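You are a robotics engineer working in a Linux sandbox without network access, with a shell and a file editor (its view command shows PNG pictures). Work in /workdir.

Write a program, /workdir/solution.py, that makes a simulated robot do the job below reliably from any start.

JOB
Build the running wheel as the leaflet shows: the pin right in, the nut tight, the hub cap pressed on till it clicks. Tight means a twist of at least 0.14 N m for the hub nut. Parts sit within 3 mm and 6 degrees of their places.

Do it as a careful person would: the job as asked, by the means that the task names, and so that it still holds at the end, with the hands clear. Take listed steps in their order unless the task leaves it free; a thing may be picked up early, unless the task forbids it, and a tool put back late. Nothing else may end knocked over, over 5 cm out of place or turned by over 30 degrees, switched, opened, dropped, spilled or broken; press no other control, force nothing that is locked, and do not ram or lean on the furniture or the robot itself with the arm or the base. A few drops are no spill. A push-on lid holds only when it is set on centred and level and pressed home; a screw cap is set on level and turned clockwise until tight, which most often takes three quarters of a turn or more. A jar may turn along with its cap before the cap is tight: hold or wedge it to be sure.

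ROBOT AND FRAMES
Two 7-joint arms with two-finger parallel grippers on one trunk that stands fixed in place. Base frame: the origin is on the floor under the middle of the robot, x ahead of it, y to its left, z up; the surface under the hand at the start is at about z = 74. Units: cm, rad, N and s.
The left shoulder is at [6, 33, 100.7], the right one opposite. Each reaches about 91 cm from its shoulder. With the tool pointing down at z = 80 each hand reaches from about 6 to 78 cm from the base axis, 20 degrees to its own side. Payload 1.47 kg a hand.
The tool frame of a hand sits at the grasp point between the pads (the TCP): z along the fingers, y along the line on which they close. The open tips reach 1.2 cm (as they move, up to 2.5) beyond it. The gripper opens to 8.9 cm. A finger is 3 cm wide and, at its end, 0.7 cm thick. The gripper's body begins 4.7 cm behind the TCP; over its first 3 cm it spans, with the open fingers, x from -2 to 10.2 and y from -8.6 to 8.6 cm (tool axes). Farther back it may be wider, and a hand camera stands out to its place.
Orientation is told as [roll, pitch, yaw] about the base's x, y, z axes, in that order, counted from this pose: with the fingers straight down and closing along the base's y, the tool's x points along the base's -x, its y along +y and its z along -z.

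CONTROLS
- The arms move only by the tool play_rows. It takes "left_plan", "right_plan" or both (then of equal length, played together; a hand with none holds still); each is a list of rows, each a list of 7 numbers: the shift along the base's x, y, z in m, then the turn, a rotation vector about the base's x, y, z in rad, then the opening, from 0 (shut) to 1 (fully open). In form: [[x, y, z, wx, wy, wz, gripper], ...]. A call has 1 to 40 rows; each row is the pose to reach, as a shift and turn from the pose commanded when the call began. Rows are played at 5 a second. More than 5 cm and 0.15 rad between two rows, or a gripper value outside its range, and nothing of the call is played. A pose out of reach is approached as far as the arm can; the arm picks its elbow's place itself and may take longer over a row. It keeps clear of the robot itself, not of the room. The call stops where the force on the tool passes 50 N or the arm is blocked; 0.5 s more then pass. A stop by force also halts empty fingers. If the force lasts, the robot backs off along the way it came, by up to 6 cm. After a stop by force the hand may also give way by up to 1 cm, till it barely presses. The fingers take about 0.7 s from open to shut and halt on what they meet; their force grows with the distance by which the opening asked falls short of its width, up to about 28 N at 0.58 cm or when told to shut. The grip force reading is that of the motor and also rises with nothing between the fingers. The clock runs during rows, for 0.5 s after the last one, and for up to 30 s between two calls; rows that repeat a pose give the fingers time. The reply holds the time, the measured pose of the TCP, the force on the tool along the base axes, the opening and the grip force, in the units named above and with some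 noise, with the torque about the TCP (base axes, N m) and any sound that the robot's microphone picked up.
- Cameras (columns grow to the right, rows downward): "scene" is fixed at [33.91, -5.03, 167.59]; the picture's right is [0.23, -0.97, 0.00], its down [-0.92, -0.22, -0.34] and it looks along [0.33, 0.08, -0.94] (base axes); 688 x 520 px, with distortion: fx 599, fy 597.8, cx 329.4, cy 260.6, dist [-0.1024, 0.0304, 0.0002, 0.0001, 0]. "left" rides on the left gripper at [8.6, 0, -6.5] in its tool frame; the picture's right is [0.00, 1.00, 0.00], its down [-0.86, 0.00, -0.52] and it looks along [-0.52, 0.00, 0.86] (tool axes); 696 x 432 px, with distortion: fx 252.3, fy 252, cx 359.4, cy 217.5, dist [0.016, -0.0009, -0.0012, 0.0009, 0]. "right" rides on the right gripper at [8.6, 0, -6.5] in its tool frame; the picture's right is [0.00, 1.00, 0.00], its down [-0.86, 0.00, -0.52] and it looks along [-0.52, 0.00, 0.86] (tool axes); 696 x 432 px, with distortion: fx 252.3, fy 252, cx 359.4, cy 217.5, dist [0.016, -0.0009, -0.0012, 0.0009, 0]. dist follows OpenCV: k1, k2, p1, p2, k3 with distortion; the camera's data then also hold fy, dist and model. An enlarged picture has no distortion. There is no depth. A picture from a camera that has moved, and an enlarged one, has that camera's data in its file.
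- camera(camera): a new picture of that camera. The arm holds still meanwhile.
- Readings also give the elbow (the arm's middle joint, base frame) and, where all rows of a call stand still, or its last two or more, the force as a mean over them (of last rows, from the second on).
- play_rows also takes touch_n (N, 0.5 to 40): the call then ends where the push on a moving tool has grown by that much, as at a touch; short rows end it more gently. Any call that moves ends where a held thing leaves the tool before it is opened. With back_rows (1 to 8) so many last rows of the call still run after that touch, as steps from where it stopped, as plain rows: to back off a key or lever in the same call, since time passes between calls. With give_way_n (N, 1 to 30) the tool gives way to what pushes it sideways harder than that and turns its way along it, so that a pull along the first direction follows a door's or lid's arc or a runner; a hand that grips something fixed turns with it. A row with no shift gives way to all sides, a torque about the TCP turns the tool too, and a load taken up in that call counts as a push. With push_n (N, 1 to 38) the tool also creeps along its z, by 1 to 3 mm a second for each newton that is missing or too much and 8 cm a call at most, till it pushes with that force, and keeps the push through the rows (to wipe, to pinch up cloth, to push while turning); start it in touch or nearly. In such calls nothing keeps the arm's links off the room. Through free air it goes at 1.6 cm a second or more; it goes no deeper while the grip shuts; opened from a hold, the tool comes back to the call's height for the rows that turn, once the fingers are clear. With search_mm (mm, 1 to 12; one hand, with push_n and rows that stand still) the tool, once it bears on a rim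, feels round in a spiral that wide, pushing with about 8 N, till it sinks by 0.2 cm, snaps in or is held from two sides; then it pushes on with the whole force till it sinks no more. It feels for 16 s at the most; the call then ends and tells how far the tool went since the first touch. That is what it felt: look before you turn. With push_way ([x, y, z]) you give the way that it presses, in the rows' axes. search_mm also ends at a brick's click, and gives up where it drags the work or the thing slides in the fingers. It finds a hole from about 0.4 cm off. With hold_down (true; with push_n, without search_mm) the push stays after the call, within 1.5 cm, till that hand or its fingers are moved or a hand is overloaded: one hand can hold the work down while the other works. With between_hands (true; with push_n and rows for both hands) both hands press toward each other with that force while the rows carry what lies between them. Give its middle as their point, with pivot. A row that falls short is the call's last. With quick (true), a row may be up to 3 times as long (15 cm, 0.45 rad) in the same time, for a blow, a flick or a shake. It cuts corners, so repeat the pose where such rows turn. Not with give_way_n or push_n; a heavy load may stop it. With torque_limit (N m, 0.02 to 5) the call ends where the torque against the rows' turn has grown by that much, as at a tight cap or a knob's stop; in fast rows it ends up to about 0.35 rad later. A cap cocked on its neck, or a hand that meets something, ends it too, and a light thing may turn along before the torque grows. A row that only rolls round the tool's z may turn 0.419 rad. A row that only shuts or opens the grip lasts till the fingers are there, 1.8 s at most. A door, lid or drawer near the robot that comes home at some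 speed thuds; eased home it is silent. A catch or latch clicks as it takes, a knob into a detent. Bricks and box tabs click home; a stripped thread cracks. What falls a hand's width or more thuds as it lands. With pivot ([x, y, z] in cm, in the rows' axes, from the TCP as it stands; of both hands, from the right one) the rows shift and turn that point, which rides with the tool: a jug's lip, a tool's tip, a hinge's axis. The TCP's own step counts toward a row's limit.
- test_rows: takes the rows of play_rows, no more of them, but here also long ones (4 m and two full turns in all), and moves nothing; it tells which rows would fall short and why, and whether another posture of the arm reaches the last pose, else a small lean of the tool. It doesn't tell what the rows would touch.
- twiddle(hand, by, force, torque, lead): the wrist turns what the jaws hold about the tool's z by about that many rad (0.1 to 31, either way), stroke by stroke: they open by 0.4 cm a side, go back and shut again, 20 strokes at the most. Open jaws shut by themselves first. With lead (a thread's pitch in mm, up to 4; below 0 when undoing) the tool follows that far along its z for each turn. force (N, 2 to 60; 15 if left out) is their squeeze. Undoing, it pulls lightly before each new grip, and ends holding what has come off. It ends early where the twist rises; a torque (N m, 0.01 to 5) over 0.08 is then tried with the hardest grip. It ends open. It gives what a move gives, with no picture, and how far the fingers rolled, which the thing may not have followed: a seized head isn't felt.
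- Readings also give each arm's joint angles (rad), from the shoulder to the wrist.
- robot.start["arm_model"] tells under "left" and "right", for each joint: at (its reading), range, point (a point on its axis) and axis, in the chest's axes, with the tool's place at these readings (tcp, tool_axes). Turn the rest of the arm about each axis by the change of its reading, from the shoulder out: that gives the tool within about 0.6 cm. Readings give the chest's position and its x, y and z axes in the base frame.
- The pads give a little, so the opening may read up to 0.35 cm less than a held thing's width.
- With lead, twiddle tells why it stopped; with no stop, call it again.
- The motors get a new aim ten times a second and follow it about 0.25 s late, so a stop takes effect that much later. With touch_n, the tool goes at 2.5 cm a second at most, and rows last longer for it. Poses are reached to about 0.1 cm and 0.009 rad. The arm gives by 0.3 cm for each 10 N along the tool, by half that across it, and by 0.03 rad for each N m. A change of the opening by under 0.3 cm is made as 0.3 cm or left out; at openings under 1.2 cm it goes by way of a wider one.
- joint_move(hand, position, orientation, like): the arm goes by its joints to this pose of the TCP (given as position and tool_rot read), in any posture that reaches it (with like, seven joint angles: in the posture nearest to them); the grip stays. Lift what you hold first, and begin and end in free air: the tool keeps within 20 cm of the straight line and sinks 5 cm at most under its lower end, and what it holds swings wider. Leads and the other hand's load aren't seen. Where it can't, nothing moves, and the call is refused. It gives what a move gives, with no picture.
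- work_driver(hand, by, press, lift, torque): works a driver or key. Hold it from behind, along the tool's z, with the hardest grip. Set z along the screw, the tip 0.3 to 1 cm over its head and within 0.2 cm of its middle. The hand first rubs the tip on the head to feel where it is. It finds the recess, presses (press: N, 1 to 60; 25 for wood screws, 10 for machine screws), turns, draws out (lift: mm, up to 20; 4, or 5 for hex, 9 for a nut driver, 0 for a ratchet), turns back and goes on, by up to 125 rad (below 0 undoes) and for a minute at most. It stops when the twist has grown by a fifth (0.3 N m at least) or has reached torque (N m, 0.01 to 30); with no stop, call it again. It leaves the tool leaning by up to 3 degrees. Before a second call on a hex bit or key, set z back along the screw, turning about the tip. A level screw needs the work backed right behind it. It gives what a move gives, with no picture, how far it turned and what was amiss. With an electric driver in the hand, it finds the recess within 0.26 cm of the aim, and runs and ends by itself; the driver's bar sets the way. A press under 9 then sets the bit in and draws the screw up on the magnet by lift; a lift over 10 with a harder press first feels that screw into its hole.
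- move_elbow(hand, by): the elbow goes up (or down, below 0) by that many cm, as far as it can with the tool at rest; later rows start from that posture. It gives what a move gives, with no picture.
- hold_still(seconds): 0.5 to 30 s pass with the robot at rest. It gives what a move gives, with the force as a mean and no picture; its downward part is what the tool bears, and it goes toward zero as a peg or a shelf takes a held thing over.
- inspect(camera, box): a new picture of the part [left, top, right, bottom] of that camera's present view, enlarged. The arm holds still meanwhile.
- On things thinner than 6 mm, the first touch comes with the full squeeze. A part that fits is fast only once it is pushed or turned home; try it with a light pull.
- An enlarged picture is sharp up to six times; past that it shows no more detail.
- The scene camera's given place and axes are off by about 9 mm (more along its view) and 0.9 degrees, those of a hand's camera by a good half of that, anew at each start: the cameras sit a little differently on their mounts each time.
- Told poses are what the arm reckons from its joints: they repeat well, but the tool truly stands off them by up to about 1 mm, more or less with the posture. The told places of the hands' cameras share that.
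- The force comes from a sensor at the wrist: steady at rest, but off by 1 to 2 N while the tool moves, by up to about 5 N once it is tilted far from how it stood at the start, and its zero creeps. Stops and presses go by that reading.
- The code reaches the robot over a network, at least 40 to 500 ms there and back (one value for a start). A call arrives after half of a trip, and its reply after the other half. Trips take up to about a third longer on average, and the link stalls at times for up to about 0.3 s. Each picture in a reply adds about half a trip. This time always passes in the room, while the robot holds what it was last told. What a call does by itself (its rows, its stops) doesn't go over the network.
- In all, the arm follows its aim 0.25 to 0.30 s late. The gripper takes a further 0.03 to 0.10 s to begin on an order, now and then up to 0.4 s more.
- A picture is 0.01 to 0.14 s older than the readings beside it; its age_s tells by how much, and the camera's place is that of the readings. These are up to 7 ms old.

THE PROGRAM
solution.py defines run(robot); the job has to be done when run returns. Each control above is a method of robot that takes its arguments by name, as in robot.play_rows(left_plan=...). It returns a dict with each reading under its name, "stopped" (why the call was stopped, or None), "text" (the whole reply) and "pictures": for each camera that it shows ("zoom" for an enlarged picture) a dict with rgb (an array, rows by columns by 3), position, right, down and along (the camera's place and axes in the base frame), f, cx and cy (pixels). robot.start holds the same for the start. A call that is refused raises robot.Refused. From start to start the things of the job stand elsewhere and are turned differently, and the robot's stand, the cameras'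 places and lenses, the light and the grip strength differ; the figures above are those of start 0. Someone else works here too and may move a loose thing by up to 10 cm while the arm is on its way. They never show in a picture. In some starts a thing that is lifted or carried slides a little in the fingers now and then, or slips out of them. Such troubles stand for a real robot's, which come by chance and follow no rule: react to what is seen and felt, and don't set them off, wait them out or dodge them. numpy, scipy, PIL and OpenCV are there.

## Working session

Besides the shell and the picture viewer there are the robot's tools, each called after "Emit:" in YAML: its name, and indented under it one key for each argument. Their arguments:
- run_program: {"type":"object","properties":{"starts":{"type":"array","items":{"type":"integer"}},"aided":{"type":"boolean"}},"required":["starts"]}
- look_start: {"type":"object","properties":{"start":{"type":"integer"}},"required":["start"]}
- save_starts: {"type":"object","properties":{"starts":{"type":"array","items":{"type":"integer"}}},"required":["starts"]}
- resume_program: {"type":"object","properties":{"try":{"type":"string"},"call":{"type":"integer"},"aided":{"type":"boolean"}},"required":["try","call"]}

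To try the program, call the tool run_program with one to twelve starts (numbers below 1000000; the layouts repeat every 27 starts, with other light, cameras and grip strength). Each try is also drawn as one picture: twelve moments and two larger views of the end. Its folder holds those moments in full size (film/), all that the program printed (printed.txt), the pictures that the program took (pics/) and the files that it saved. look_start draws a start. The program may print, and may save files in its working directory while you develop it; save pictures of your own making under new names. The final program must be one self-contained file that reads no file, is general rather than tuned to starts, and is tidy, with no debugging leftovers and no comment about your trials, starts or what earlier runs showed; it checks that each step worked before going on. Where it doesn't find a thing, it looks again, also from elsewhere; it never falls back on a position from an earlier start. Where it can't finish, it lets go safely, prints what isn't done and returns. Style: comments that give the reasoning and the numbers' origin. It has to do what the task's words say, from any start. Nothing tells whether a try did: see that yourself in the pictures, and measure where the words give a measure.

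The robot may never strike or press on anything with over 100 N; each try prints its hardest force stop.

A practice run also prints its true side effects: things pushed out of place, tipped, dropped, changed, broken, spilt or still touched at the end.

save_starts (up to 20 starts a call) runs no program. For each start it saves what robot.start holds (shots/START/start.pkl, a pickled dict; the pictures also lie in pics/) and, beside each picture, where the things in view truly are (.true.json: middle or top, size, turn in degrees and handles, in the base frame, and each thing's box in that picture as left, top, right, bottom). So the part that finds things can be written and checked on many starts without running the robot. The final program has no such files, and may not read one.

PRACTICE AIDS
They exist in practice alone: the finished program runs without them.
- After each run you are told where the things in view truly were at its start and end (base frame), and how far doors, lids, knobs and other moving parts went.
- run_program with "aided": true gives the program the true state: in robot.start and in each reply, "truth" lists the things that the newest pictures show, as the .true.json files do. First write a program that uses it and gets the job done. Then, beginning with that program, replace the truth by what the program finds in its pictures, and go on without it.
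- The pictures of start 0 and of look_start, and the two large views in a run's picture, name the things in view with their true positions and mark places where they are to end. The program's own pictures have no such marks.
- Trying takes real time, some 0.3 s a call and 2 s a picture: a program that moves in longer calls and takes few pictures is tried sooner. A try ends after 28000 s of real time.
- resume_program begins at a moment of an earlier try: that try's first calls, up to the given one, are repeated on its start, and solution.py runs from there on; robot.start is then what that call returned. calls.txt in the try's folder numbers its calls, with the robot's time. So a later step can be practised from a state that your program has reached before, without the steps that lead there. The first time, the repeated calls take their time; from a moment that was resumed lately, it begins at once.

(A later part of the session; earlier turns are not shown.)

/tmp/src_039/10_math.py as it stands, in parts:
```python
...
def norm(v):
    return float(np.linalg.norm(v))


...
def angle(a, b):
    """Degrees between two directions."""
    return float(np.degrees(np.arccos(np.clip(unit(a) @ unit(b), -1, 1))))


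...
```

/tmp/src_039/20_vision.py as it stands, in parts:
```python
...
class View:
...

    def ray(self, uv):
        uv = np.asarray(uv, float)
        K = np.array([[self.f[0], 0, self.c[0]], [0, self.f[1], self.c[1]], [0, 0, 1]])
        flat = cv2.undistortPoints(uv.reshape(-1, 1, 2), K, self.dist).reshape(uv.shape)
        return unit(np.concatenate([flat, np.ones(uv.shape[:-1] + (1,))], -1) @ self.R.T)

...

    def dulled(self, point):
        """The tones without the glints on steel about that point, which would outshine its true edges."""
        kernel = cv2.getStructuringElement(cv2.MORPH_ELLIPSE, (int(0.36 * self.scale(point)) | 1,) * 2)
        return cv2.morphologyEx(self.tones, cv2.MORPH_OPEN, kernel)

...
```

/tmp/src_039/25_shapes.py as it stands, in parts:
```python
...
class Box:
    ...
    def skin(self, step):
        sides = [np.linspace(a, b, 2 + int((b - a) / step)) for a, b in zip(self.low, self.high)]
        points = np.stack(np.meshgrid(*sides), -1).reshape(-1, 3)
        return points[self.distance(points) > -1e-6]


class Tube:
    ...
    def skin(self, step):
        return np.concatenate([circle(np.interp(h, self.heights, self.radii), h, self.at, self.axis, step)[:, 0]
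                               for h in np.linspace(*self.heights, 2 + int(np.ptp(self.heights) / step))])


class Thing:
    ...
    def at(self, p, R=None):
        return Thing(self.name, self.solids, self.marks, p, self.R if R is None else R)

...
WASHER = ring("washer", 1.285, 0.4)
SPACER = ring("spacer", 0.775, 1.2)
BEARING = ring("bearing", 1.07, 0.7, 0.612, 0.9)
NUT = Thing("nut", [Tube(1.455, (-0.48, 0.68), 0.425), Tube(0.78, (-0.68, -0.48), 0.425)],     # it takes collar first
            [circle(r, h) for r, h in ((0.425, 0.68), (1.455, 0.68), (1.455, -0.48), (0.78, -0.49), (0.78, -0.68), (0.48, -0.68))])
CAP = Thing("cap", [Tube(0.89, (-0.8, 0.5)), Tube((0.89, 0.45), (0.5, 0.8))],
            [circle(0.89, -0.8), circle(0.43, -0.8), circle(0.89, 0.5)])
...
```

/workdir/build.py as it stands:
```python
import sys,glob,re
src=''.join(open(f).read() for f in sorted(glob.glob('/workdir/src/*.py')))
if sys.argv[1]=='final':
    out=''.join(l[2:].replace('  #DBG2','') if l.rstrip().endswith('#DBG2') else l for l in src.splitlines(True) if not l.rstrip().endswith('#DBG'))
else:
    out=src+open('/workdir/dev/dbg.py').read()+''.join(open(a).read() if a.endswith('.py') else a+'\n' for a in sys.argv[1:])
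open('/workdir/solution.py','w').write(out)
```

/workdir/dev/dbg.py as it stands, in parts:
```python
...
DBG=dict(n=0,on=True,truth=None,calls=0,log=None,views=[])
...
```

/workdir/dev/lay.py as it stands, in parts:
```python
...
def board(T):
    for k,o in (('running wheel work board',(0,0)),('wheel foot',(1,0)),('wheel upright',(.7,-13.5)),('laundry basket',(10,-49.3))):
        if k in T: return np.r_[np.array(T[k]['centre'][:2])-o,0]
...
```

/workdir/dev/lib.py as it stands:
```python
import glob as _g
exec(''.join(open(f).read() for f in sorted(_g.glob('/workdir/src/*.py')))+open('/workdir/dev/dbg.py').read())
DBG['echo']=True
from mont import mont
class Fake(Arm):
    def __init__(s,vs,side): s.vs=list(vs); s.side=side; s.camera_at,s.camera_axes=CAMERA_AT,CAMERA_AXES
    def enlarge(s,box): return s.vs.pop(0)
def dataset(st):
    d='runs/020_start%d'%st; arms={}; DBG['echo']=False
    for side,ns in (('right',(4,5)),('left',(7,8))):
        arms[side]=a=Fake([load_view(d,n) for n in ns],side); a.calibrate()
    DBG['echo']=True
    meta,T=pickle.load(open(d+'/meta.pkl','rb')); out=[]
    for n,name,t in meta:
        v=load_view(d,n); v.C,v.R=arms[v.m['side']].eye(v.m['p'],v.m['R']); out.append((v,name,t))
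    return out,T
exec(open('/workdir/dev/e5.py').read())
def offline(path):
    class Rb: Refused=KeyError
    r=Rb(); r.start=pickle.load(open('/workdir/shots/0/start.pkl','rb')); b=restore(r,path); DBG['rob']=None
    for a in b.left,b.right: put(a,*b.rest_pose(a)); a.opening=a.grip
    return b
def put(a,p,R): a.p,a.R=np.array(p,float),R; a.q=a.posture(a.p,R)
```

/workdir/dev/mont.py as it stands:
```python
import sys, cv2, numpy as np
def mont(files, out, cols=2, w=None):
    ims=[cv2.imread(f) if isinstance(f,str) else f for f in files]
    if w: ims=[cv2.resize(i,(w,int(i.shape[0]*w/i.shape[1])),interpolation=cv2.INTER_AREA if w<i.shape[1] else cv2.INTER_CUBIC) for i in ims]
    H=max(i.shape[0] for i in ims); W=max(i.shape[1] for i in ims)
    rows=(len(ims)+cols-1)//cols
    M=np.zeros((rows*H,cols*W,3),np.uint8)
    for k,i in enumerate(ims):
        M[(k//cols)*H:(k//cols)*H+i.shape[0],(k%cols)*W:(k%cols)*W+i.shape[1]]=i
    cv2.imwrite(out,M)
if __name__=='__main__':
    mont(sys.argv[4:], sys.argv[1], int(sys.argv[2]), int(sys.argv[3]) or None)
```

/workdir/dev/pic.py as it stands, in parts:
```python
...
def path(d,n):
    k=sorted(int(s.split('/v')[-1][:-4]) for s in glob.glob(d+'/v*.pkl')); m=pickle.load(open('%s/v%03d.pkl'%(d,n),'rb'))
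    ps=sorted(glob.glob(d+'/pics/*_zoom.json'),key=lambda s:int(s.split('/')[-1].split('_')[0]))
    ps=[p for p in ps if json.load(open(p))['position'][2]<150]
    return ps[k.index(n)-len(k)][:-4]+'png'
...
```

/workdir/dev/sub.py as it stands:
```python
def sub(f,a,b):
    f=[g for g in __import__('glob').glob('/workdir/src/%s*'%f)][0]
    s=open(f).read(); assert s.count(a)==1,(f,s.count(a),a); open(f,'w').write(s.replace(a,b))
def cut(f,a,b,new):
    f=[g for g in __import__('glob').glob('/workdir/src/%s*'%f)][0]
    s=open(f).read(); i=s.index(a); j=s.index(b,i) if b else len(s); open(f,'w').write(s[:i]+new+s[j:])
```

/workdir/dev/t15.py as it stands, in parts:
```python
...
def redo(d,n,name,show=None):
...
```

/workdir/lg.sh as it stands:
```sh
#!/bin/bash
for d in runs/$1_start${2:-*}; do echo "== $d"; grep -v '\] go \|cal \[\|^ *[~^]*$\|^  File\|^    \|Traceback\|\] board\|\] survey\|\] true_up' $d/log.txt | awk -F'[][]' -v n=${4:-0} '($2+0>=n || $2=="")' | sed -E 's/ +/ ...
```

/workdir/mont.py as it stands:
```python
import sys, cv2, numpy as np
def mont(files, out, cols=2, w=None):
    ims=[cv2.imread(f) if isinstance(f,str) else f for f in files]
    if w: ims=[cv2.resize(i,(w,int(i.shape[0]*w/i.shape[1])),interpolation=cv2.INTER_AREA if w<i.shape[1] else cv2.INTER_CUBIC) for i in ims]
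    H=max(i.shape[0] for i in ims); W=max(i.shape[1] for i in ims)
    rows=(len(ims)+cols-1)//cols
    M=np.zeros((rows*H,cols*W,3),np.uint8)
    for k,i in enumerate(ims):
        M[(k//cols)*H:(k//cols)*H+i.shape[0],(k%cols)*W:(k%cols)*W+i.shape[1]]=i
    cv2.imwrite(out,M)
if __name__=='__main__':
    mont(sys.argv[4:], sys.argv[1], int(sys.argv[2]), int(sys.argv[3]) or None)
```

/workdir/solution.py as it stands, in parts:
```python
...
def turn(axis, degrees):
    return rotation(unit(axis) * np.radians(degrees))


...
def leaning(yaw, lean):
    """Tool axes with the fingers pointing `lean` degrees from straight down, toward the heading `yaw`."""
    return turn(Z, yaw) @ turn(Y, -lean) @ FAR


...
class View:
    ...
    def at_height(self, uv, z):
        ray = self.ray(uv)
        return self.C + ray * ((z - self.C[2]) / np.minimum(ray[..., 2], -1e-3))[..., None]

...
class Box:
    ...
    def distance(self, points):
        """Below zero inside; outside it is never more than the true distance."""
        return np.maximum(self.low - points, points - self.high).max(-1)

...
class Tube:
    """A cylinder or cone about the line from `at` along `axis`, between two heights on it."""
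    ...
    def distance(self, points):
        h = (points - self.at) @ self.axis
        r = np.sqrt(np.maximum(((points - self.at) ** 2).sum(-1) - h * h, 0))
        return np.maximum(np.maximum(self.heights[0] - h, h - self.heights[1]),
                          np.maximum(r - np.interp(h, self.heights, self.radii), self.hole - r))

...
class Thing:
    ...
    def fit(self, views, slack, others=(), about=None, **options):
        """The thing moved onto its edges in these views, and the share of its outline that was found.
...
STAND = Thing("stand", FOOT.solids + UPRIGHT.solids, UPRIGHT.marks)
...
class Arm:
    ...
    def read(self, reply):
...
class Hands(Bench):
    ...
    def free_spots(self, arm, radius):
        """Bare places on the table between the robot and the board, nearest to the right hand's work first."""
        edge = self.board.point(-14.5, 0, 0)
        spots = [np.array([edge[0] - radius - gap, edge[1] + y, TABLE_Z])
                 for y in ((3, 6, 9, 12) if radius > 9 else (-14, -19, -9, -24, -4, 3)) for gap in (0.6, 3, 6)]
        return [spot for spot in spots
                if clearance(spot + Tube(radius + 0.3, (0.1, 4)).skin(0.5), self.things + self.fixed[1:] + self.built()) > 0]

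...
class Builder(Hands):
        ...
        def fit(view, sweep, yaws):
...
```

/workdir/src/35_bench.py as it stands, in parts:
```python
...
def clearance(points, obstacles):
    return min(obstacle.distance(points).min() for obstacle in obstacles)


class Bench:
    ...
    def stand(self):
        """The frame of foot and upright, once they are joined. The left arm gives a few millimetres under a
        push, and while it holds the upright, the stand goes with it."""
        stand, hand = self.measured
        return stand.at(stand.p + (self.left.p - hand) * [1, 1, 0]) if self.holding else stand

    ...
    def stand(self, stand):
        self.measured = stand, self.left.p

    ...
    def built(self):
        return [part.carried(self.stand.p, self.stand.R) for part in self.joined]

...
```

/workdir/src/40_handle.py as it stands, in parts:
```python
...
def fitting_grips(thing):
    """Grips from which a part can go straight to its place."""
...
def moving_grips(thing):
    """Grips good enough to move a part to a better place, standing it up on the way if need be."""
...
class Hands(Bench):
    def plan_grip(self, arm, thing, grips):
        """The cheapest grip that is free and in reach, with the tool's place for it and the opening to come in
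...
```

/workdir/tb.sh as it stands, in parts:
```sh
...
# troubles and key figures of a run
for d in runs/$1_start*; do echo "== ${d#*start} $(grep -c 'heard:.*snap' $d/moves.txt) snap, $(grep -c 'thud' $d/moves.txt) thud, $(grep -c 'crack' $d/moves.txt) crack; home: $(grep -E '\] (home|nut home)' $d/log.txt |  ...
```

```bash
cd /workdir; for s in 2720 2702 2713 2719 2701 2710 2717; do echo "== $s"; grep -E "DROPPED|TROUBLE|RESULT|nudge|\]    T |examine" runs/041_start$s/log.txt | sed -E 's/ +/ /g; s/\(true tilt /(/; s/examine //; s/ err \[[^]]*\]//; s/ yaw [-0-9.]*//g; s/\.[0-9][0-9]* / /g' | cut -c1-75 | awk '{printf "%s | ",$0} END{print ""}' | cut -c1-1500; done; ./lg.sh 041 2712 120 44 | head -40
```

```text
== 2720
[34] washer [ 75 -23 75.94] tilt 0 share 0 (0) | [53] DROPPED (46, -8, 81.5) ([48.9, -2.5, 74.2], 0) | [59] washer [45 -8 76.27] tilt 0 share 0 (0) | [68] washer [48 -2 74.19] tilt 0 share 0 (0) | [81] TROUBLE the washer slipped out of the fingers | [89] washer [49 -3 74.16] tilt 0 share 0 (0) | [110] DROPPED (46, -8, 81.5) None | [116] washer [42 -8 74.25] tilt 0 share 0 (88) | [137] DROPPED (46, -8, 81.5) ([46.4, -4.1, 74.2], 180) | [143] washer [45 -7 76.75] tilt 0 share 0 (180) | [152] washer [46 -4 74.17] tilt 0 share 0 (180) | [174] DROPPED (46, -8, 81.5) ([44.8, -10.4, 74.2], 0) | [180] washer [43 -0 75.79] tilt 0 share 0 (0) | [189] washer [ 44 -10 74.17] tilt 0 share 0 (0) | [203] RESULT held washer | [214] bearing [ 69 -17 76.05] tilt 6 share 0 (0) | [234] DROPPED (50, 0, 81.5) ([52.1, 0.0, 74.3], 0) | [240] bearing [51 -0 74.38] tilt 3 share 0 (0) | [264] bearing [42 -9 74.38] tilt 0 share 0 (0) | [284] DROPPED (50, 0, 81.5) None | [290] bearing [47 -0 74.37] tilt 0 share 0 (88) | [310] DROPPED (50, 0, 81.5) ([50.0, -0.1, 75.1], 90) | [316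] bearing [46 6 77.09] tilt 0 share 0 (90) | [325] bearing [49 -0 75.18] tilt 89 share 0 (90) | [338] TROUBLE the bearing slipped out of the fingers | [346] bearing [50 -0 77.12] tilt 0 share 0 (90) | [355] bearing [50 3 75.12] tilt 89 share 0 (90) | [379] bearing [42 -9 74.35] tilt 0 share 0 (0) | [390] RESULT held bearing | 
== 2702
[34] washer [ 70 -18 75.94] tilt 0 share 0 (0) | [54] DROPPED (44, -12, 81.5) ([43.5, 0.8, 75.2], 90) | [60] washer [40 -5 76.38] tilt 0 share 0 (90) | [69] washer [29 16 75.89] tilt 0 share 0 (90) | [75] washer [43 0 75.11] tilt 90 share 0 (90) | [99] washer [42 -4 74.25] tilt 0 share 0 (0) | [114] RESULT held washer | [125] bearing [ 64 -12 75.85] tilt 0 share 0 (0) | [146] DROPPED (46, -8, 81.5) ([46.0, -7.9, 75.1], 90) | [152] bearing [43 -1 77 ] tilt 0 share 0 (90) | [161] bearing [46 -7 75.28] tilt 88 share 0 (90) | [185] bearing [37 -9 74.24] tilt 0 share 0 (153) | [196] RESULT held bearing | 
== 2713
[34] washer [ 70 -18 75.95] tilt 0 share 0 (0) | [54] DROPPED (44, -12, 81.5) ([45.0, -4.6, 74.2], 0) | [60] washer [ 44 -11 76.87] tilt 0 share 0 (0) | [69] washer [44 -4 74.25] tilt 0 share 0 (0) | [89] DROPPED (44, -12, 81.5) ([45.7, -19.0, 74.2], 0) | [95] washer [ 44 -11 76.72] tilt 0 share 0 (0) | [104] washer [ 45 -19 74.22] tilt 0 share 0 (0) | [127] DROPPED (44, -12, 81.5) ([43.3, 0.1, 75.2], 90) | [133] washer [ 44 -11 75.19] tilt 0 share 0 (90) | [142] washer [43 0 75.26] tilt 89 share 0 (90) | [154] washer [43 0 75.44] tilt 90 share 0 (90) | [177] washer [42 -4 74.26] tilt 0 share 0 (0) | [190] RESULT held washer | [201] bearing [ 64 -12 76.07] tilt 0 share 0 (0) | [219] DROPPED (60, -20, 85) ([60.0, -20.0, 76.0], 90) | [225] bearing [ 60 -20 76.01] tilt 90 share 0 (90) | [247] bearing [36 -9 74 ] tilt 3 share 0 (0) | [260]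 RESULT held bearing | 
== 2719
[34] washer [ 70 -12 75.88] tilt 0 share 0 (0) | [54] DROPPED (60, -20, 85) ([59.8, -20.2, 76.1], 90) | [60] washer [ 56 -13 75.77] tilt 0 share 0 (90) | [69] washer [ 59 -20 76.13] tilt 89 share 0 (90) | [93] washer [42 -4 74.14] tilt 0 share 0 (147) | [107] RESULT held washer | [118] bearing [ 64 -18 76.07] tilt 6 share 0 (0) | [139] DROPPED (52, -2, 81.5) ([51.7, -2.0, 76.0], 90) | [145] bearing [48 5 76.28] tilt 90 share 0 (90) | [154] bearing [51 -2 75.96] tilt 90 share 0 (90) | [155] nudge bearing [-0 -0 0. ] 25 -90 -0.08 | [169] bearing [50 -2 75.12] tilt 0 share 0 (180) | [181] RESULT held bearing | 
== 2701
[36] nut [ 62 -24 75.61] tilt 0 share 0 (0) | [60] DROPPED (46, -8, 81.5) ([42.4, -8.4, 74.7], 180) | [66] nut [42 -8 74.71] tilt 179 share 0 (180) | [90] nut [42 -5 75.43] tilt 89 share 0 (90) | [113] nut [42 -4 74.79] tilt 0 share 0 (0) | [132] DROPPED (46, -8, 81.5) ([47.9, -8.0, 75.3], 43) | [138] nut [47 -7 75.45] tilt 179 share 0 (43) | [147] nut [47 -7 75.39] tilt 0 share 0 (43) | [159] nut [47 -7 75 ] tilt 0 share 0 (43) | [177] nut [47 -7 75.51] tilt 179 share 0 (43) | [189] nut [47 -7 75.51] tilt 179 share 0 (43) | [207] nut [47 -7 75.46] tilt 0 share 0 (43) | [207] TROUBLE the nut was not found | [219] nut [47 -7 75.25] tilt 0 share 0 (43) | [237] nut [47 -7 75.52] tilt 179 share 0 (43) | [249] nut [47 -7 75 ] tilt 0 share 0 (43) | [267] nut [47 -7 75.36] tilt 0 share 0 (43) | [267] TROUBLE the nut was not found | [279] nut [47 -7 75.57] tilt 26 share 0 (43) | [299] DROPPED (46, -8, 81.5) ([47.1, -8.0, 75.5], 90) | [305] nut [46 -7 75.53] tilt 89 share 0 (90) | [313] T hub nut [44.7, -7.9, 74.7] 106 180 | [319] nut [44 -7 74.69] tilt 179 share 0 (180) | [343] nut [42 -3 75.44] tilt 89 share 0 (90) | [365] nut [41 -4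 74.69] tilt 0 share 0 (0) | [378] RESULT held nut | [389] nut [42 -4 74.73] tilt 0 share 0 (0) | 
== 2710
[34] nut [ 58 -18 75.62] tilt 0 share 0 (0) | [53] DROPPED (58, -10, 85) ([60.3, -10.1, 75.6], 0) | [59] nut [ 60 -10 75.69] tilt 0 share 0 (0) | [77] DROPPED (58, -10, 85) ([60.3, -9.9, 75.6], 0) | [83] nut [60 -9 75.65] tilt 0 share 0 (0) | [101] DROPPED (58, -10, 85) ([60.3, -9.7, 75.6], 0) | [107] nut [60 -9 75.59] tilt 0 share 0 (0) | [127] DROPPED (58, -10, 85) ([60.1, -10.4, 75.6], 0) | [133] nut [ 60 -10 75.56] tilt 0 share 0 (0) | [139] nut [ 60 -10 75.61] tilt 0 share 0 (0) | [152] RESULT held nut | [163] nut [42 -4 74.73] tilt 0 share 0 (0) | 
== 2717
[34] nut [ 56 -24 75.64] tilt 0 share 0 (0) | [54] DROPPED (44, -14, 83) ([44.7, -12.6, 75.5], 90) | [60] nut [ 44 -12 75 ] tilt 91 share 0 (90) | [68] T hub nut [46.2, -10.3, 74.7] -179 180 | [74] nut [ 46 -10 74.72] tilt 179 share 0 (180) | [99] nut [42 -5 75 ] tilt 90 share 0 (90) | [121] nut [41 -4 74.78] tilt 0 share 0 (0) | [133] RESULT held nut | [144] nut [42 -5 74.76] tilt 0 share 0 (0) | 
== runs/041_start2712
[46] load washer [ 0.05 -0. 2.05] moved [-0.02 -0. 0.03] turned [-0.1 1.06 0. ] share 0.89 op 2.48 n 1
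[53] DROPPED (46, 2, 81.5) ([46.8, 5.0, 74.2], 0)
[59] examine washer [46.74 5.01 74.27] tilt 0.0 yaw 0.0 share 0.91 err [-0.06 0.01 0.07] (0 yaw 77.0)
[60] nudge washer [0.5 0.87 0. ] 25 90 -0.08
[76] examine washer [47.13 5.84 74.17] tilt 0.1 yaw 0.0 share 0.91 err [-0.07 0.04 -0.03] (0 yaw 77.0)
[77] nudge washer [0.26 0.97 0. ] 25 90 -0.08
[93] examine washer [47.11 8.62 74.2 ] tilt 0.1 yaw -0.0 share 0.88 err [-0.09 0.02 -0. ] (0 yaw 74.0)
[94] nudge washer [0.26 0.97 0. ] 25 90 -0.08
[110] examine washer [47.12 11.46 74.24] tilt 0.1 yaw 0.0 share 0.89 err [-0.08 0.06 0.04] (0 yaw 64.0)
[111] nudge washer [-0. -1. 0.] 25 -90 -0.08
[125] examine washer [47.05 8.63 74.17] tilt 0.0 yaw 0.0 share 0.91 err [-0.05 0.03 -0.03] (0 yaw 71.0)
[126] nudge washer [0.26 0.97 0. ] 25 90 -0.08
[141] examine washer [47.08 11.44 74.12] tilt 0.1 yaw 0.0 share 0.91 err [-0.12 -0.06 -0.08] (0 yaw 65.0)
[142] nudge washer [-0. -1. 0.] 25 -90 -0.08
[151] TROUBLE the washer could not be brought into a pose to grip
[157] examine washer [47.1 8.52 74.27] tilt 0.1 yaw 0.0 share 0.92 err [-0.1 0.02 0.07] (0 yaw 73.0)
[158] nudge washer [0.26 0.97 0. ] 25 90 -0.08
[172] examine washer [47.13 11.31 74.19] tilt 0.1 yaw -0.0 share 0.89 err [-0.07 0.01 -0.01] (0 yaw 63.0)
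[173] nudge washer [-0. -1. 0.] 25 -90 -0.08
[189] examine washer [47.03 8.51 74.2 ] tilt 0.1 yaw 0.0 share 0.90 err [-0.07 0.01 0. ] (0 yaw 69.0)
[190] nudge washer [0.26 0.97 0. ] 25 90 -0.08
[206] examine washer [47.15 11.33 74.24] tilt 0.1 yaw -0.0 share 0.87 err [-0.05 0.03 0.04] (0 yaw 61.0)
[207] nudge washer [-0. -1. 0.] 25 -90 -0.08
[221] examine washer [47.1 8.54 74.16] tilt 0.0 yaw 0.0 share 0.92 err [-0.1 0.04 -0.04] (0 yaw 70.0)
[222] nudge washer [0.26 0.97 0. ] 25 90 -0.08
[238] examine washer [47.12 11.4 74.21] tilt 0.1 yaw -0.0 share 0.88 err [-0.08 -0. 0.01] (0 yaw 64.0)
[239] nudge washer [-0. -1. 0.] 25 -90 -0.08
[248] TROUBLE the washer could not be brought into a pose to grip
[254] examine washer [47.05 8.63 74.15] tilt 0.0 yaw -0.0 share 0.91 err [-0.05 0.03 -0.05] (0 yaw 71.0)
[255] nudge washer [0.26 0.97 0. ] 25 90 -0.08
[270] examine washer [47.12 11.38 74.23] tilt 0.1 yaw 0.0 share 0.88 err [-0.08 -0.02 0.03] (0 yaw 64.0)
[271] nudge washer [-0. -1. 0.] 25 -90 -0.08
[285] examine washer [47.09 8.49 74.17] tilt 0.1 yaw -0.0 share 0.90 err [-0.11 -0.01 -0.03] (0 yaw 71.0)
[286] nudge washer [0.26 0.97 0. ] 25 90 -0.08
[300] examine washer [47.13 11.28 74.21] tilt 0.1 yaw -0.0 share 0.89 err [-0.07 -0.02 0.01] (0 yaw 66.0)
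[301] nudge washer [-0. -1. 0.] 25 -90 -0.08
[315] examine washer [47.09 8.43 74.18] tilt 0.1 yaw -0.0 share 0.89 err [-0.11 0.03 -0.02] (0 yaw 73.0)
[316] nudge washer [0.26 0.97 0. ] 25 90 -0.08
[331] examine washer [47.11 11.3 74.16] tilt 0.1 yaw -0.0 share 0.88 err [-0.09 -0. -0.04] (0 yaw 64.0)
```

```bash
cd /workdir; python3 - <<'E'
import sys; sys.path.insert(0,'dev')
from sub import sub
sub('40','''        # A leaning finger reaches deeper if the part is held nearer to its lower corner.
        for aside, depth in itertools.product((0, 0.35, 0.7, 1.05)[:4 if lean else 1], depths):
''','''        # Held nearer to a finger's corner, a part can be taken from beside an edge, and deeper if the finger leans.
        for aside, depth in itertools.product((0, 0.35, 0.7, 1.05), depths):
''')
sub('40','middle = point + np.sign(lean) * aside','middle = point + np.sign(lean + 0.5) * aside')
sub('40','''        if grip.depth < 0.2 and clearance(p + 0.25 * R[:, 2] + arm.skin(width) @ R.T, self.fixed[:2] + self.built()[:1]) < 0:
''','''        low = clearance(p + 0.25 * R[:, 2] + arm.skin(width) @ R.T, self.fixed[:2] + self.built()[:1]) < 0
        if low and (grip.depth < 0.2 or thing.name == "washer"):
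''')
sub('28','''            (42, range(0, 360 * (guess.name in ("washer", "bearing")), 45))) for yaw in yaws]''','''            (42, range(0, 360, 45)), (135, range(0, 360 * both, 45))) for yaw in yaws]''')
E
cat > dev/t18.py <<'E'
import sys; sys.path.insert(0,'/workdir/dev'); sys.path.insert(0,'/workdir')
from lib import *
b=offline('/workdir/runs/039_start5418/s5.pkl'); DBG['echo']=False; import builtins
def dbg(*a): pass
import lib; lib.dbg=dbg
b.holding=0; B=b.board.p; e=B[0]-14.5
for name,sh,h in (('washer',WASHER,.2),('bearing',BEARING,.35),('spacer',SPACER,.6),('nut',NUT,.68),('cap',CAP,.8)):
    r=sh.solids[0].radii[0]; out=[]
    for p in [(e-r-.03,y,74+h) for y in (-12,-2,8,20,30)]+[(x,B[1]-34-r-.03,74+h) for x in (50,58)]+[(b.stand.p[0]-10.5-r-.03,B[1]+y,74.9+h) for y in (-4,3)]+[(b.stand.p[0]+x,b.stand.p[1]+s*(7.5+r+.03),74.9+h) for x in (-6,0) for s in (1,-1)]:
        th=sh.at(p); t0=time.time(); res='-'
        if b.plan_grip(b.right,th,fitting_grips(th)): res='F'
        else:
            g=list(moving_grips(th))
            res='R' if b.plan_grip(b.right,th,g) else 'L' if b.plan_grip(b.left,th,g) else '-'
        out.append('%s%.0f'%(res,time.time()-t0))
    print(name,' '.join(out),flush=True)
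E
cat > dev/t19.py <<'E'
import sys; sys.path.insert(0,'/workdir/dev'); sys.path.insert(0,'/workdir')
from t15 import *
for d in sorted(glob.glob('runs/037*')+glob.glob('runs/039*')+glob.glob('runs/041_start2701')):
    for l in open(d+'/log.txt'):
        m=re.match(r'\[(\d+)\] examine (nut|cap|spacer) .*tilt (\S+) yaw .*share (\S+) err \[([^\]]*)\] \(true tilt (\d+)',l)
        if m and float(m[4])<.81 and norm(np.array(m[5].split(),float))<1.2 and not('2702' in d and '039' in d or '5418' in d):
            try: th,s,dt=redo(d,int(m[1]),m[2])
            except Exception as e: continue
            t=angle(th.R[:,2],Z); print(d[5:8]+d[-4:],m[1],m[2],'was',m[3][:-2],m[4],'now %.0f %.2f'%(t,s),'true',m[6],'%.0fs'%dt,'BAD' if abs(t-int(m[6]))>12 else '',flush=True)
E
(timeout 550 python3 dev/t18.py > /tmp/t18.txt 2>&1 &) ; timeout 550 python3 dev/t19.py > /tmp/t19.txt 2>&1; cat /tmp/t18.txt; wc -l < /tmp/t19.txt; grep "BAD\|true 43" /tmp/t19.txt; tail -2 /tmp/t19.txt
```

```text
washer R2 R2 R2 R2 -5 R2 -5 R4 R4 L7 -8 L7 L6
bearing R1 R1 R1 R1 R2 R1 -4 R2 R2 L8 R4 L8 R4
spacer R1 R1 R1 R1 R1 R1 -7 R1 R2 L8 R2 -9 R2
nut R0 R0 R0 R0 R0 R0 R4 R1 R1 L6 R1 L7 R1
cap R0 R0 R0 R0 R0 R1 R2 R1 R1 L8 R2 L7 R1
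23
0395414 323 spacer was 0 0.80 now 0 0.80 true 180 5s BAD
0412701 138 nut was 179 0.51 now 43 0.88 true 43 13s 
0412701 147 nut was 0 0.55 now 42 0.78 true 43 13s 
0412701 159 nut was 0 0.48 now 43 0.84 true 43 13s 
0412701 177 nut was 179 0.50 now 42 0.81 true 43 13s 
0412701 189 nut was 179 0.49 now 42 0.75 true 43 12s 
0412701 207 nut was 0 0.52 now 42 0.87 true 43 11s 
0412701 219 nut was 0 0.49 now 42 0.85 true 43 10s 
0412701 237 nut was 179 0.47 now 43 0.85 true 43 10s 
0412701 249 nut was 0 0.54 now 43 0.88 true 43 11s 
0412701 267 nut was 0 0.52 now 42 0.83 true 43 13s 
0412701 279 nut was 26 0.64 now 43 0.87 true 43 12s 
0412701 267 nut was 0 0.52 now 42 0.83 true 43 13s 
0412701 279 nut was 26 0.64 now 43 0.87 true 43 12s 
```

```bash
cd /workdir; cp -r src /tmp/src_042; python3 build.py final; python3 - <<'E'
import ast,re,collections,builtins
s=open('solution.py').read(); t=ast.parse(s)
words=collections.Counter(re.findall(r'[A-Za-z_]\w*',s))
defs=[n.name for n in ast.walk(t) if isinstance(n,(ast.FunctionDef,ast.ClassDef))]+[x.id for n in t.body if isinstance(n,ast.Assign) for tt in n.targets for x in ast.walk(tt) if isinstance(x,ast.Name)]
print('unused',[d for d in defs if words[d]<2 and not d.startswith('__')])
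print('imports',[(a.name,words[a.asname or a.name]) for n in t.body if isinstance(n,(ast.Import,ast.ImportFrom)) for a in n.names])
for f in ast.walk(t):
    if isinstance(f,ast.FunctionDef):
        st={x.id for x in ast.walk(f) if isinstance(x,ast.Name) and isinstance(x.ctx,ast.Store)}|{a.arg for a in f.args.args}
        ld={x.id for x in ast.walk(f) if isinstance(x,ast.Name) and isinstance(x.ctx,ast.Load)}
        u=st-ld-{'_','self'}
        if u: print('unused local',f.name,u)
allst={x.id for x in ast.walk(t) if isinstance(x,ast.Name) and isinstance(x.ctx,ast.Store)}|{a.arg for a in ast.walk(t) if isinstance(a,ast.arg)}|set(defs)|{a.asname or a.name for n in t.body if isinstance(n,(ast.Import,ast.ImportFrom)) for a in n.names}|{h.name for h in ast.walk(t) if isinstance(h,ast.ExceptHandler)}
print('undefined',{x.id for x in ast.walk(t) if isinstance(x,ast.Name)}-allst-set(dir(builtins)))
print('lines',s.count('\n'),'long',[(i+1,len(l)) for i,l in enumerate(s.split('\n')) if len(l)>124])
print(re.findall(r'(?i).*\b(?:dbg|trr|trial run|truth|start \d|open\()\b.*',s))
E
tail -52 solution.py; head -12 solution.py
```

```text
unused ['at_height']
imports [('collections', 2), ('contextlib', 5), ('functools', 6), ('itertools', 14), ('re', 2), ('cv2', 19), ('numpy', 268), ('Rotation', 5)]
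unused local lines {'eye'}
unused local free_spots {'arm'}
undefined set()
lines 1868 long [(336, 127), (375, 131), (449, 125), (1129, 125), (1248, 126), (1277, 125), (1494, 127)]
[]
        self.draw_back([-2, 0, 0], 0.4)
        self.draw_back([-7, 0, 0])
        if not arm.clicks:
            raise Trouble("the cap did not click")


# ---------------------------------------------------------------- the job

def leaflet(b):
    """The leaflet's steps: what is to be done, how its part gets there, and how it is brought home and checked."""
    rings = [("the %s on the axle" % shape.name, functools.partial(b.slide_on, shape), b.push_home)
             for shape in (WASHER, SPACER, BEARING, DRUM, BEARING, WASHER)]
    return [("the upright in the foot", b.raise_upright, lambda: None), ("the pin right in", b.insert_pin, b.push_pin),
            *rings, ("the nut tight", b.start_nut, b.tighten), ("the hub cap clicked on", b.set_cap, b.press_cap)]


def attempt(b, step):
    """Try a step up to ten times. If it fails twice running, part and stand are found and gripped anew."""
    for count in range(10):
        try:
            return step()
        except (Trouble, b.robot.Refused) as trouble:
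            reason = str(trouble)
        with contextlib.suppress(Trouble, b.robot.Refused):
            b.recover()
            if count % 2 and b.right.load is not None:
                b.set_down(b.right)
                b.let_go()
    raise Trouble(reason)


def run(robot):
    b = Builder(robot)
    steps = leaflet(b)

    def next_step():
        _, bring, finish = steps[0]
        if len(b.joined) + len(steps) < 12:     # the wheel has eleven parts, and this one is not on yet
            bring()
        finish()

    try:
        attempt(b, b.survey)
        while steps:
            attempt(b, next_step)
            del steps[0]
    except Trouble as trouble:
        print("Stopped: %s. Not done: %s." % (trouble, "; ".join(step[0] for step in steps)))
    finally:
        for action in b.recover, lambda: b.right.load and b.set_down(b.right), lambda: b.park(b.right), b.let_go:
            with contextlib.suppress(Trouble, b.robot.Refused):
                action()
import collections
import contextlib
import functools
import itertools
import re

import cv2
import numpy as np
from scipy.spatial.transform import Rotation

X, Y, Z = np.eye(3)
DOWN = np.diag([-1.0, 1.0, -1.0])   # tool axes with the fingers down and the camera toward the robot
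```

```bash
cd /workdir; for n in 336 375 449 1129 1248 1277 1494; do sed -n "${n}p" solution.py; done; grep -n "at_height" src/* dev/*.py | head -5
```

```text
            seen &= other.distance(start + way * np.arange(0.3, min(norm(eye) - 3, 20), 0.3)[:, None]).min(1, initial=1) > 0.03
            [circle(r, h) for r, h in ((0.425, 0.68), (1.455, 0.68), (1.455, -0.48), (0.78, -0.49), (0.78, -0.68), (0.48, -0.68))])
         "cap": (2.6, 1.8, 1.8, 0.3, 0.3), "washer rim": (1.9, 2.5, 1.8, 0.2, 0.5), "bearing rim": (0.9, 1.5, 1.8, 0.3, 0.5)}
                yield Grip(off_centre(yaw) + lean + 3 * abs(along - 2) - 40 * depth + 30 * (depth < 0.2), leaning(yaw, lean),
        for tilt, way, slide in [(0, -Z, 0)] + list(itertools.product((0, 4, -4, 9, -9, 16, -16), ways, [longest / 2 + 0.4])):
                if clearance(spot + Tube(radius + 0.3, (0.1, 4)).skin(0.5), self.things + self.fixed[1:] + self.built()) > 0]
                                                               sweep=[sweep, sweep, 0], reaches=(16, 9, 5, 3)) for yaw in yaws]
src/20_vision.py:49:    def at_height(self, uv, z):
```

```bash
cd /workdir; python3 - <<'E'
import sys; sys.path.insert(0,'dev')
from sub import sub
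sub('10','import collections\n','''"""Build the running wheel with two arms.

The left hand steadies the loose stand; the right one fits the parts in the leaflet's order. A part is found by
its colour and placed by fitting its outline to the edges in two close pictures. Each step is checked by sight or
touch, and tried again if it has failed. Lengths are in cm and forces in N; poses are in the base frame unless told.
"""
import collections
''')
sub('20','''    def at_height(self, uv, z):
        ray = self.ray(uv)
        return self.C + ray * ((z - self.C[2]) / np.minimum(ray[..., 2], -1e-3))[..., None]

''','')
sub('25','''        for other in [*others, *(screen for screen in view.screens if screen.name != self.name)]:
            seen &= other.distance(start + way * np.arange(0.3, min(norm(eye) - 3, 20), 0.3)[:, None]).min(1, initial=1) > 0.03
''','''        sight = start + way * np.arange(0.3, min(norm(eye) - 3, 20), 0.3)[:, None]
        for other in [*others, *(screen for screen in view.screens if screen.name != self.name)]:
            seen &= other.distance(sight).min(1, initial=1) > 0.03
''')
sub('25','''((0.425, 0.68), (1.455, 0.68), (1.455, -0.48), (0.78, -0.49), (0.78, -0.68), (0.48, -0.68))])''','''((0.425, 0.68), (1.455, 0.68), (1.455, -0.48),
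                                       (0.78, -0.49), (0.78, -0.68), (0.48, -0.68))])''')
sub('27','''0.3, 0.3), "washer rim"''','''0.3, 0.3),
         "washer rim"''')
sub('40','''30 * (depth < 0.2), leaning(yaw, lean),
                           thing.p - along''','''30 * (depth < 0.2),
                           leaning(yaw, lean), thing.p - along''')
sub('40','''        for tilt, way, slide in [(0, -Z, 0)] + list(itertools.product((0, 4, -4, 9, -9, 16, -16), ways, [longest / 2 + 0.4])):
''','''        slides = itertools.product((0, 4, -4, 9, -9, 16, -16), ways, [longest / 2 + 0.4])
        for tilt, way, slide in [(0, -Z, 0), *slides]:
''')
sub('40','''        return [spot for spot in spots
                if clearance(spot + Tube(radius + 0.3, (0.1, 4)).skin(0.5), self.things + self.fixed[1:] + self.built()) > 0]
''','''        room, taken = Tube(radius + 0.3, (0.1, 4)).skin(0.5), self.things + self.fixed[1:] + self.built()
        return [spot for spot in spots if clearance(spot + room, taken) > 0]
''')
sub('40','def free_spots(self, arm, radius)','def free_spots(self, radius)')
sub('40','self.free_spots(arm, {','self.free_spots({')
sub('50','''            fits = [STAND.at(foot.p, turn(Z, yaw) @ foot.R).fit([view], [1, 1, 0.03, 0.3, 0.3, 4], self.built()[2:],
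                                                               sweep=[sweep, sweep, 0], reaches=(16, 9, 5, 3)) for yaw in yaws]
''','''            trials = [STAND.at(foot.p, turn(Z, yaw) @ foot.R) for yaw in yaws]
            fits = [trial.fit([view], [1, 1, 0.03, 0.3, 0.3, 4], self.built()[2:], sweep=[sweep, sweep, 0],
                              reaches=(16, 9, 5, 3)) for trial in trials]
''')
E
python3 build.py final; python3 -c "import solution"; awk 'length>124' solution.py | wc -l; grep -c dbg solution.py; grep -n "\.ray(" solution.py | head -3; python3 dev/t15.py 041:2701:138:nut
```

```text
0
0
041:2701:138:nut [47.74 -7.97 75.25] z [-0.68  0.01  0.73] x [-0.73 -0.01 -0.68] share 0.88 13s
```

```bash
cd /workdir; python3 - <<'E'
import sys,re; sys.path.insert(0,'dev')
from sub import sub
s=open('src/20_vision.py').read(); a=s.index('    def ray(self'); b=s.index('    def dulled')
body=s[a:b]; sub('20',body,'')
open('dev/dbg.py','a').write('\n'+''.join(l[4:] if l.strip() else l for l in body.splitlines(True))+'View.ray=ray\n')
E
python3 build.py final; python3 -c "import solution"; python3 dev/t15.py 041:2701:138:nut; python3 - <<'E'
import ast,re
s=open('/workdir/solution.py').read(); t=ast.parse(s)
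used={x.attr for x in ast.walk(t) if isinstance(x,ast.Attribute)}|{x.id for x in ast.walk(t) if isinstance(x,ast.Name) and isinstance(x.ctx,ast.Load)}
meth={f.name for c in t.body if isinstance(c,ast.ClassDef) for f in c.body if isinstance(f,ast.FunctionDef)}
print([m for m in meth if m not in {x.attr for x in ast.walk(t) if isinstance(x,ast.Attribute)}], [f.name for f in t.body if isinstance(f,ast.FunctionDef) and f.name not in used])
E
cp solution.py /tmp/final_042.py; rm -rf /tmp/src_042; cp -r src /tmp/src_042
```

```text
041:2701:138:nut [47.74 -7.97 75.25] z [-0.68  0.01  0.73] x [-0.73 -0.01 -0.68] share 0.88 11s
['__init__'] ['run']
```

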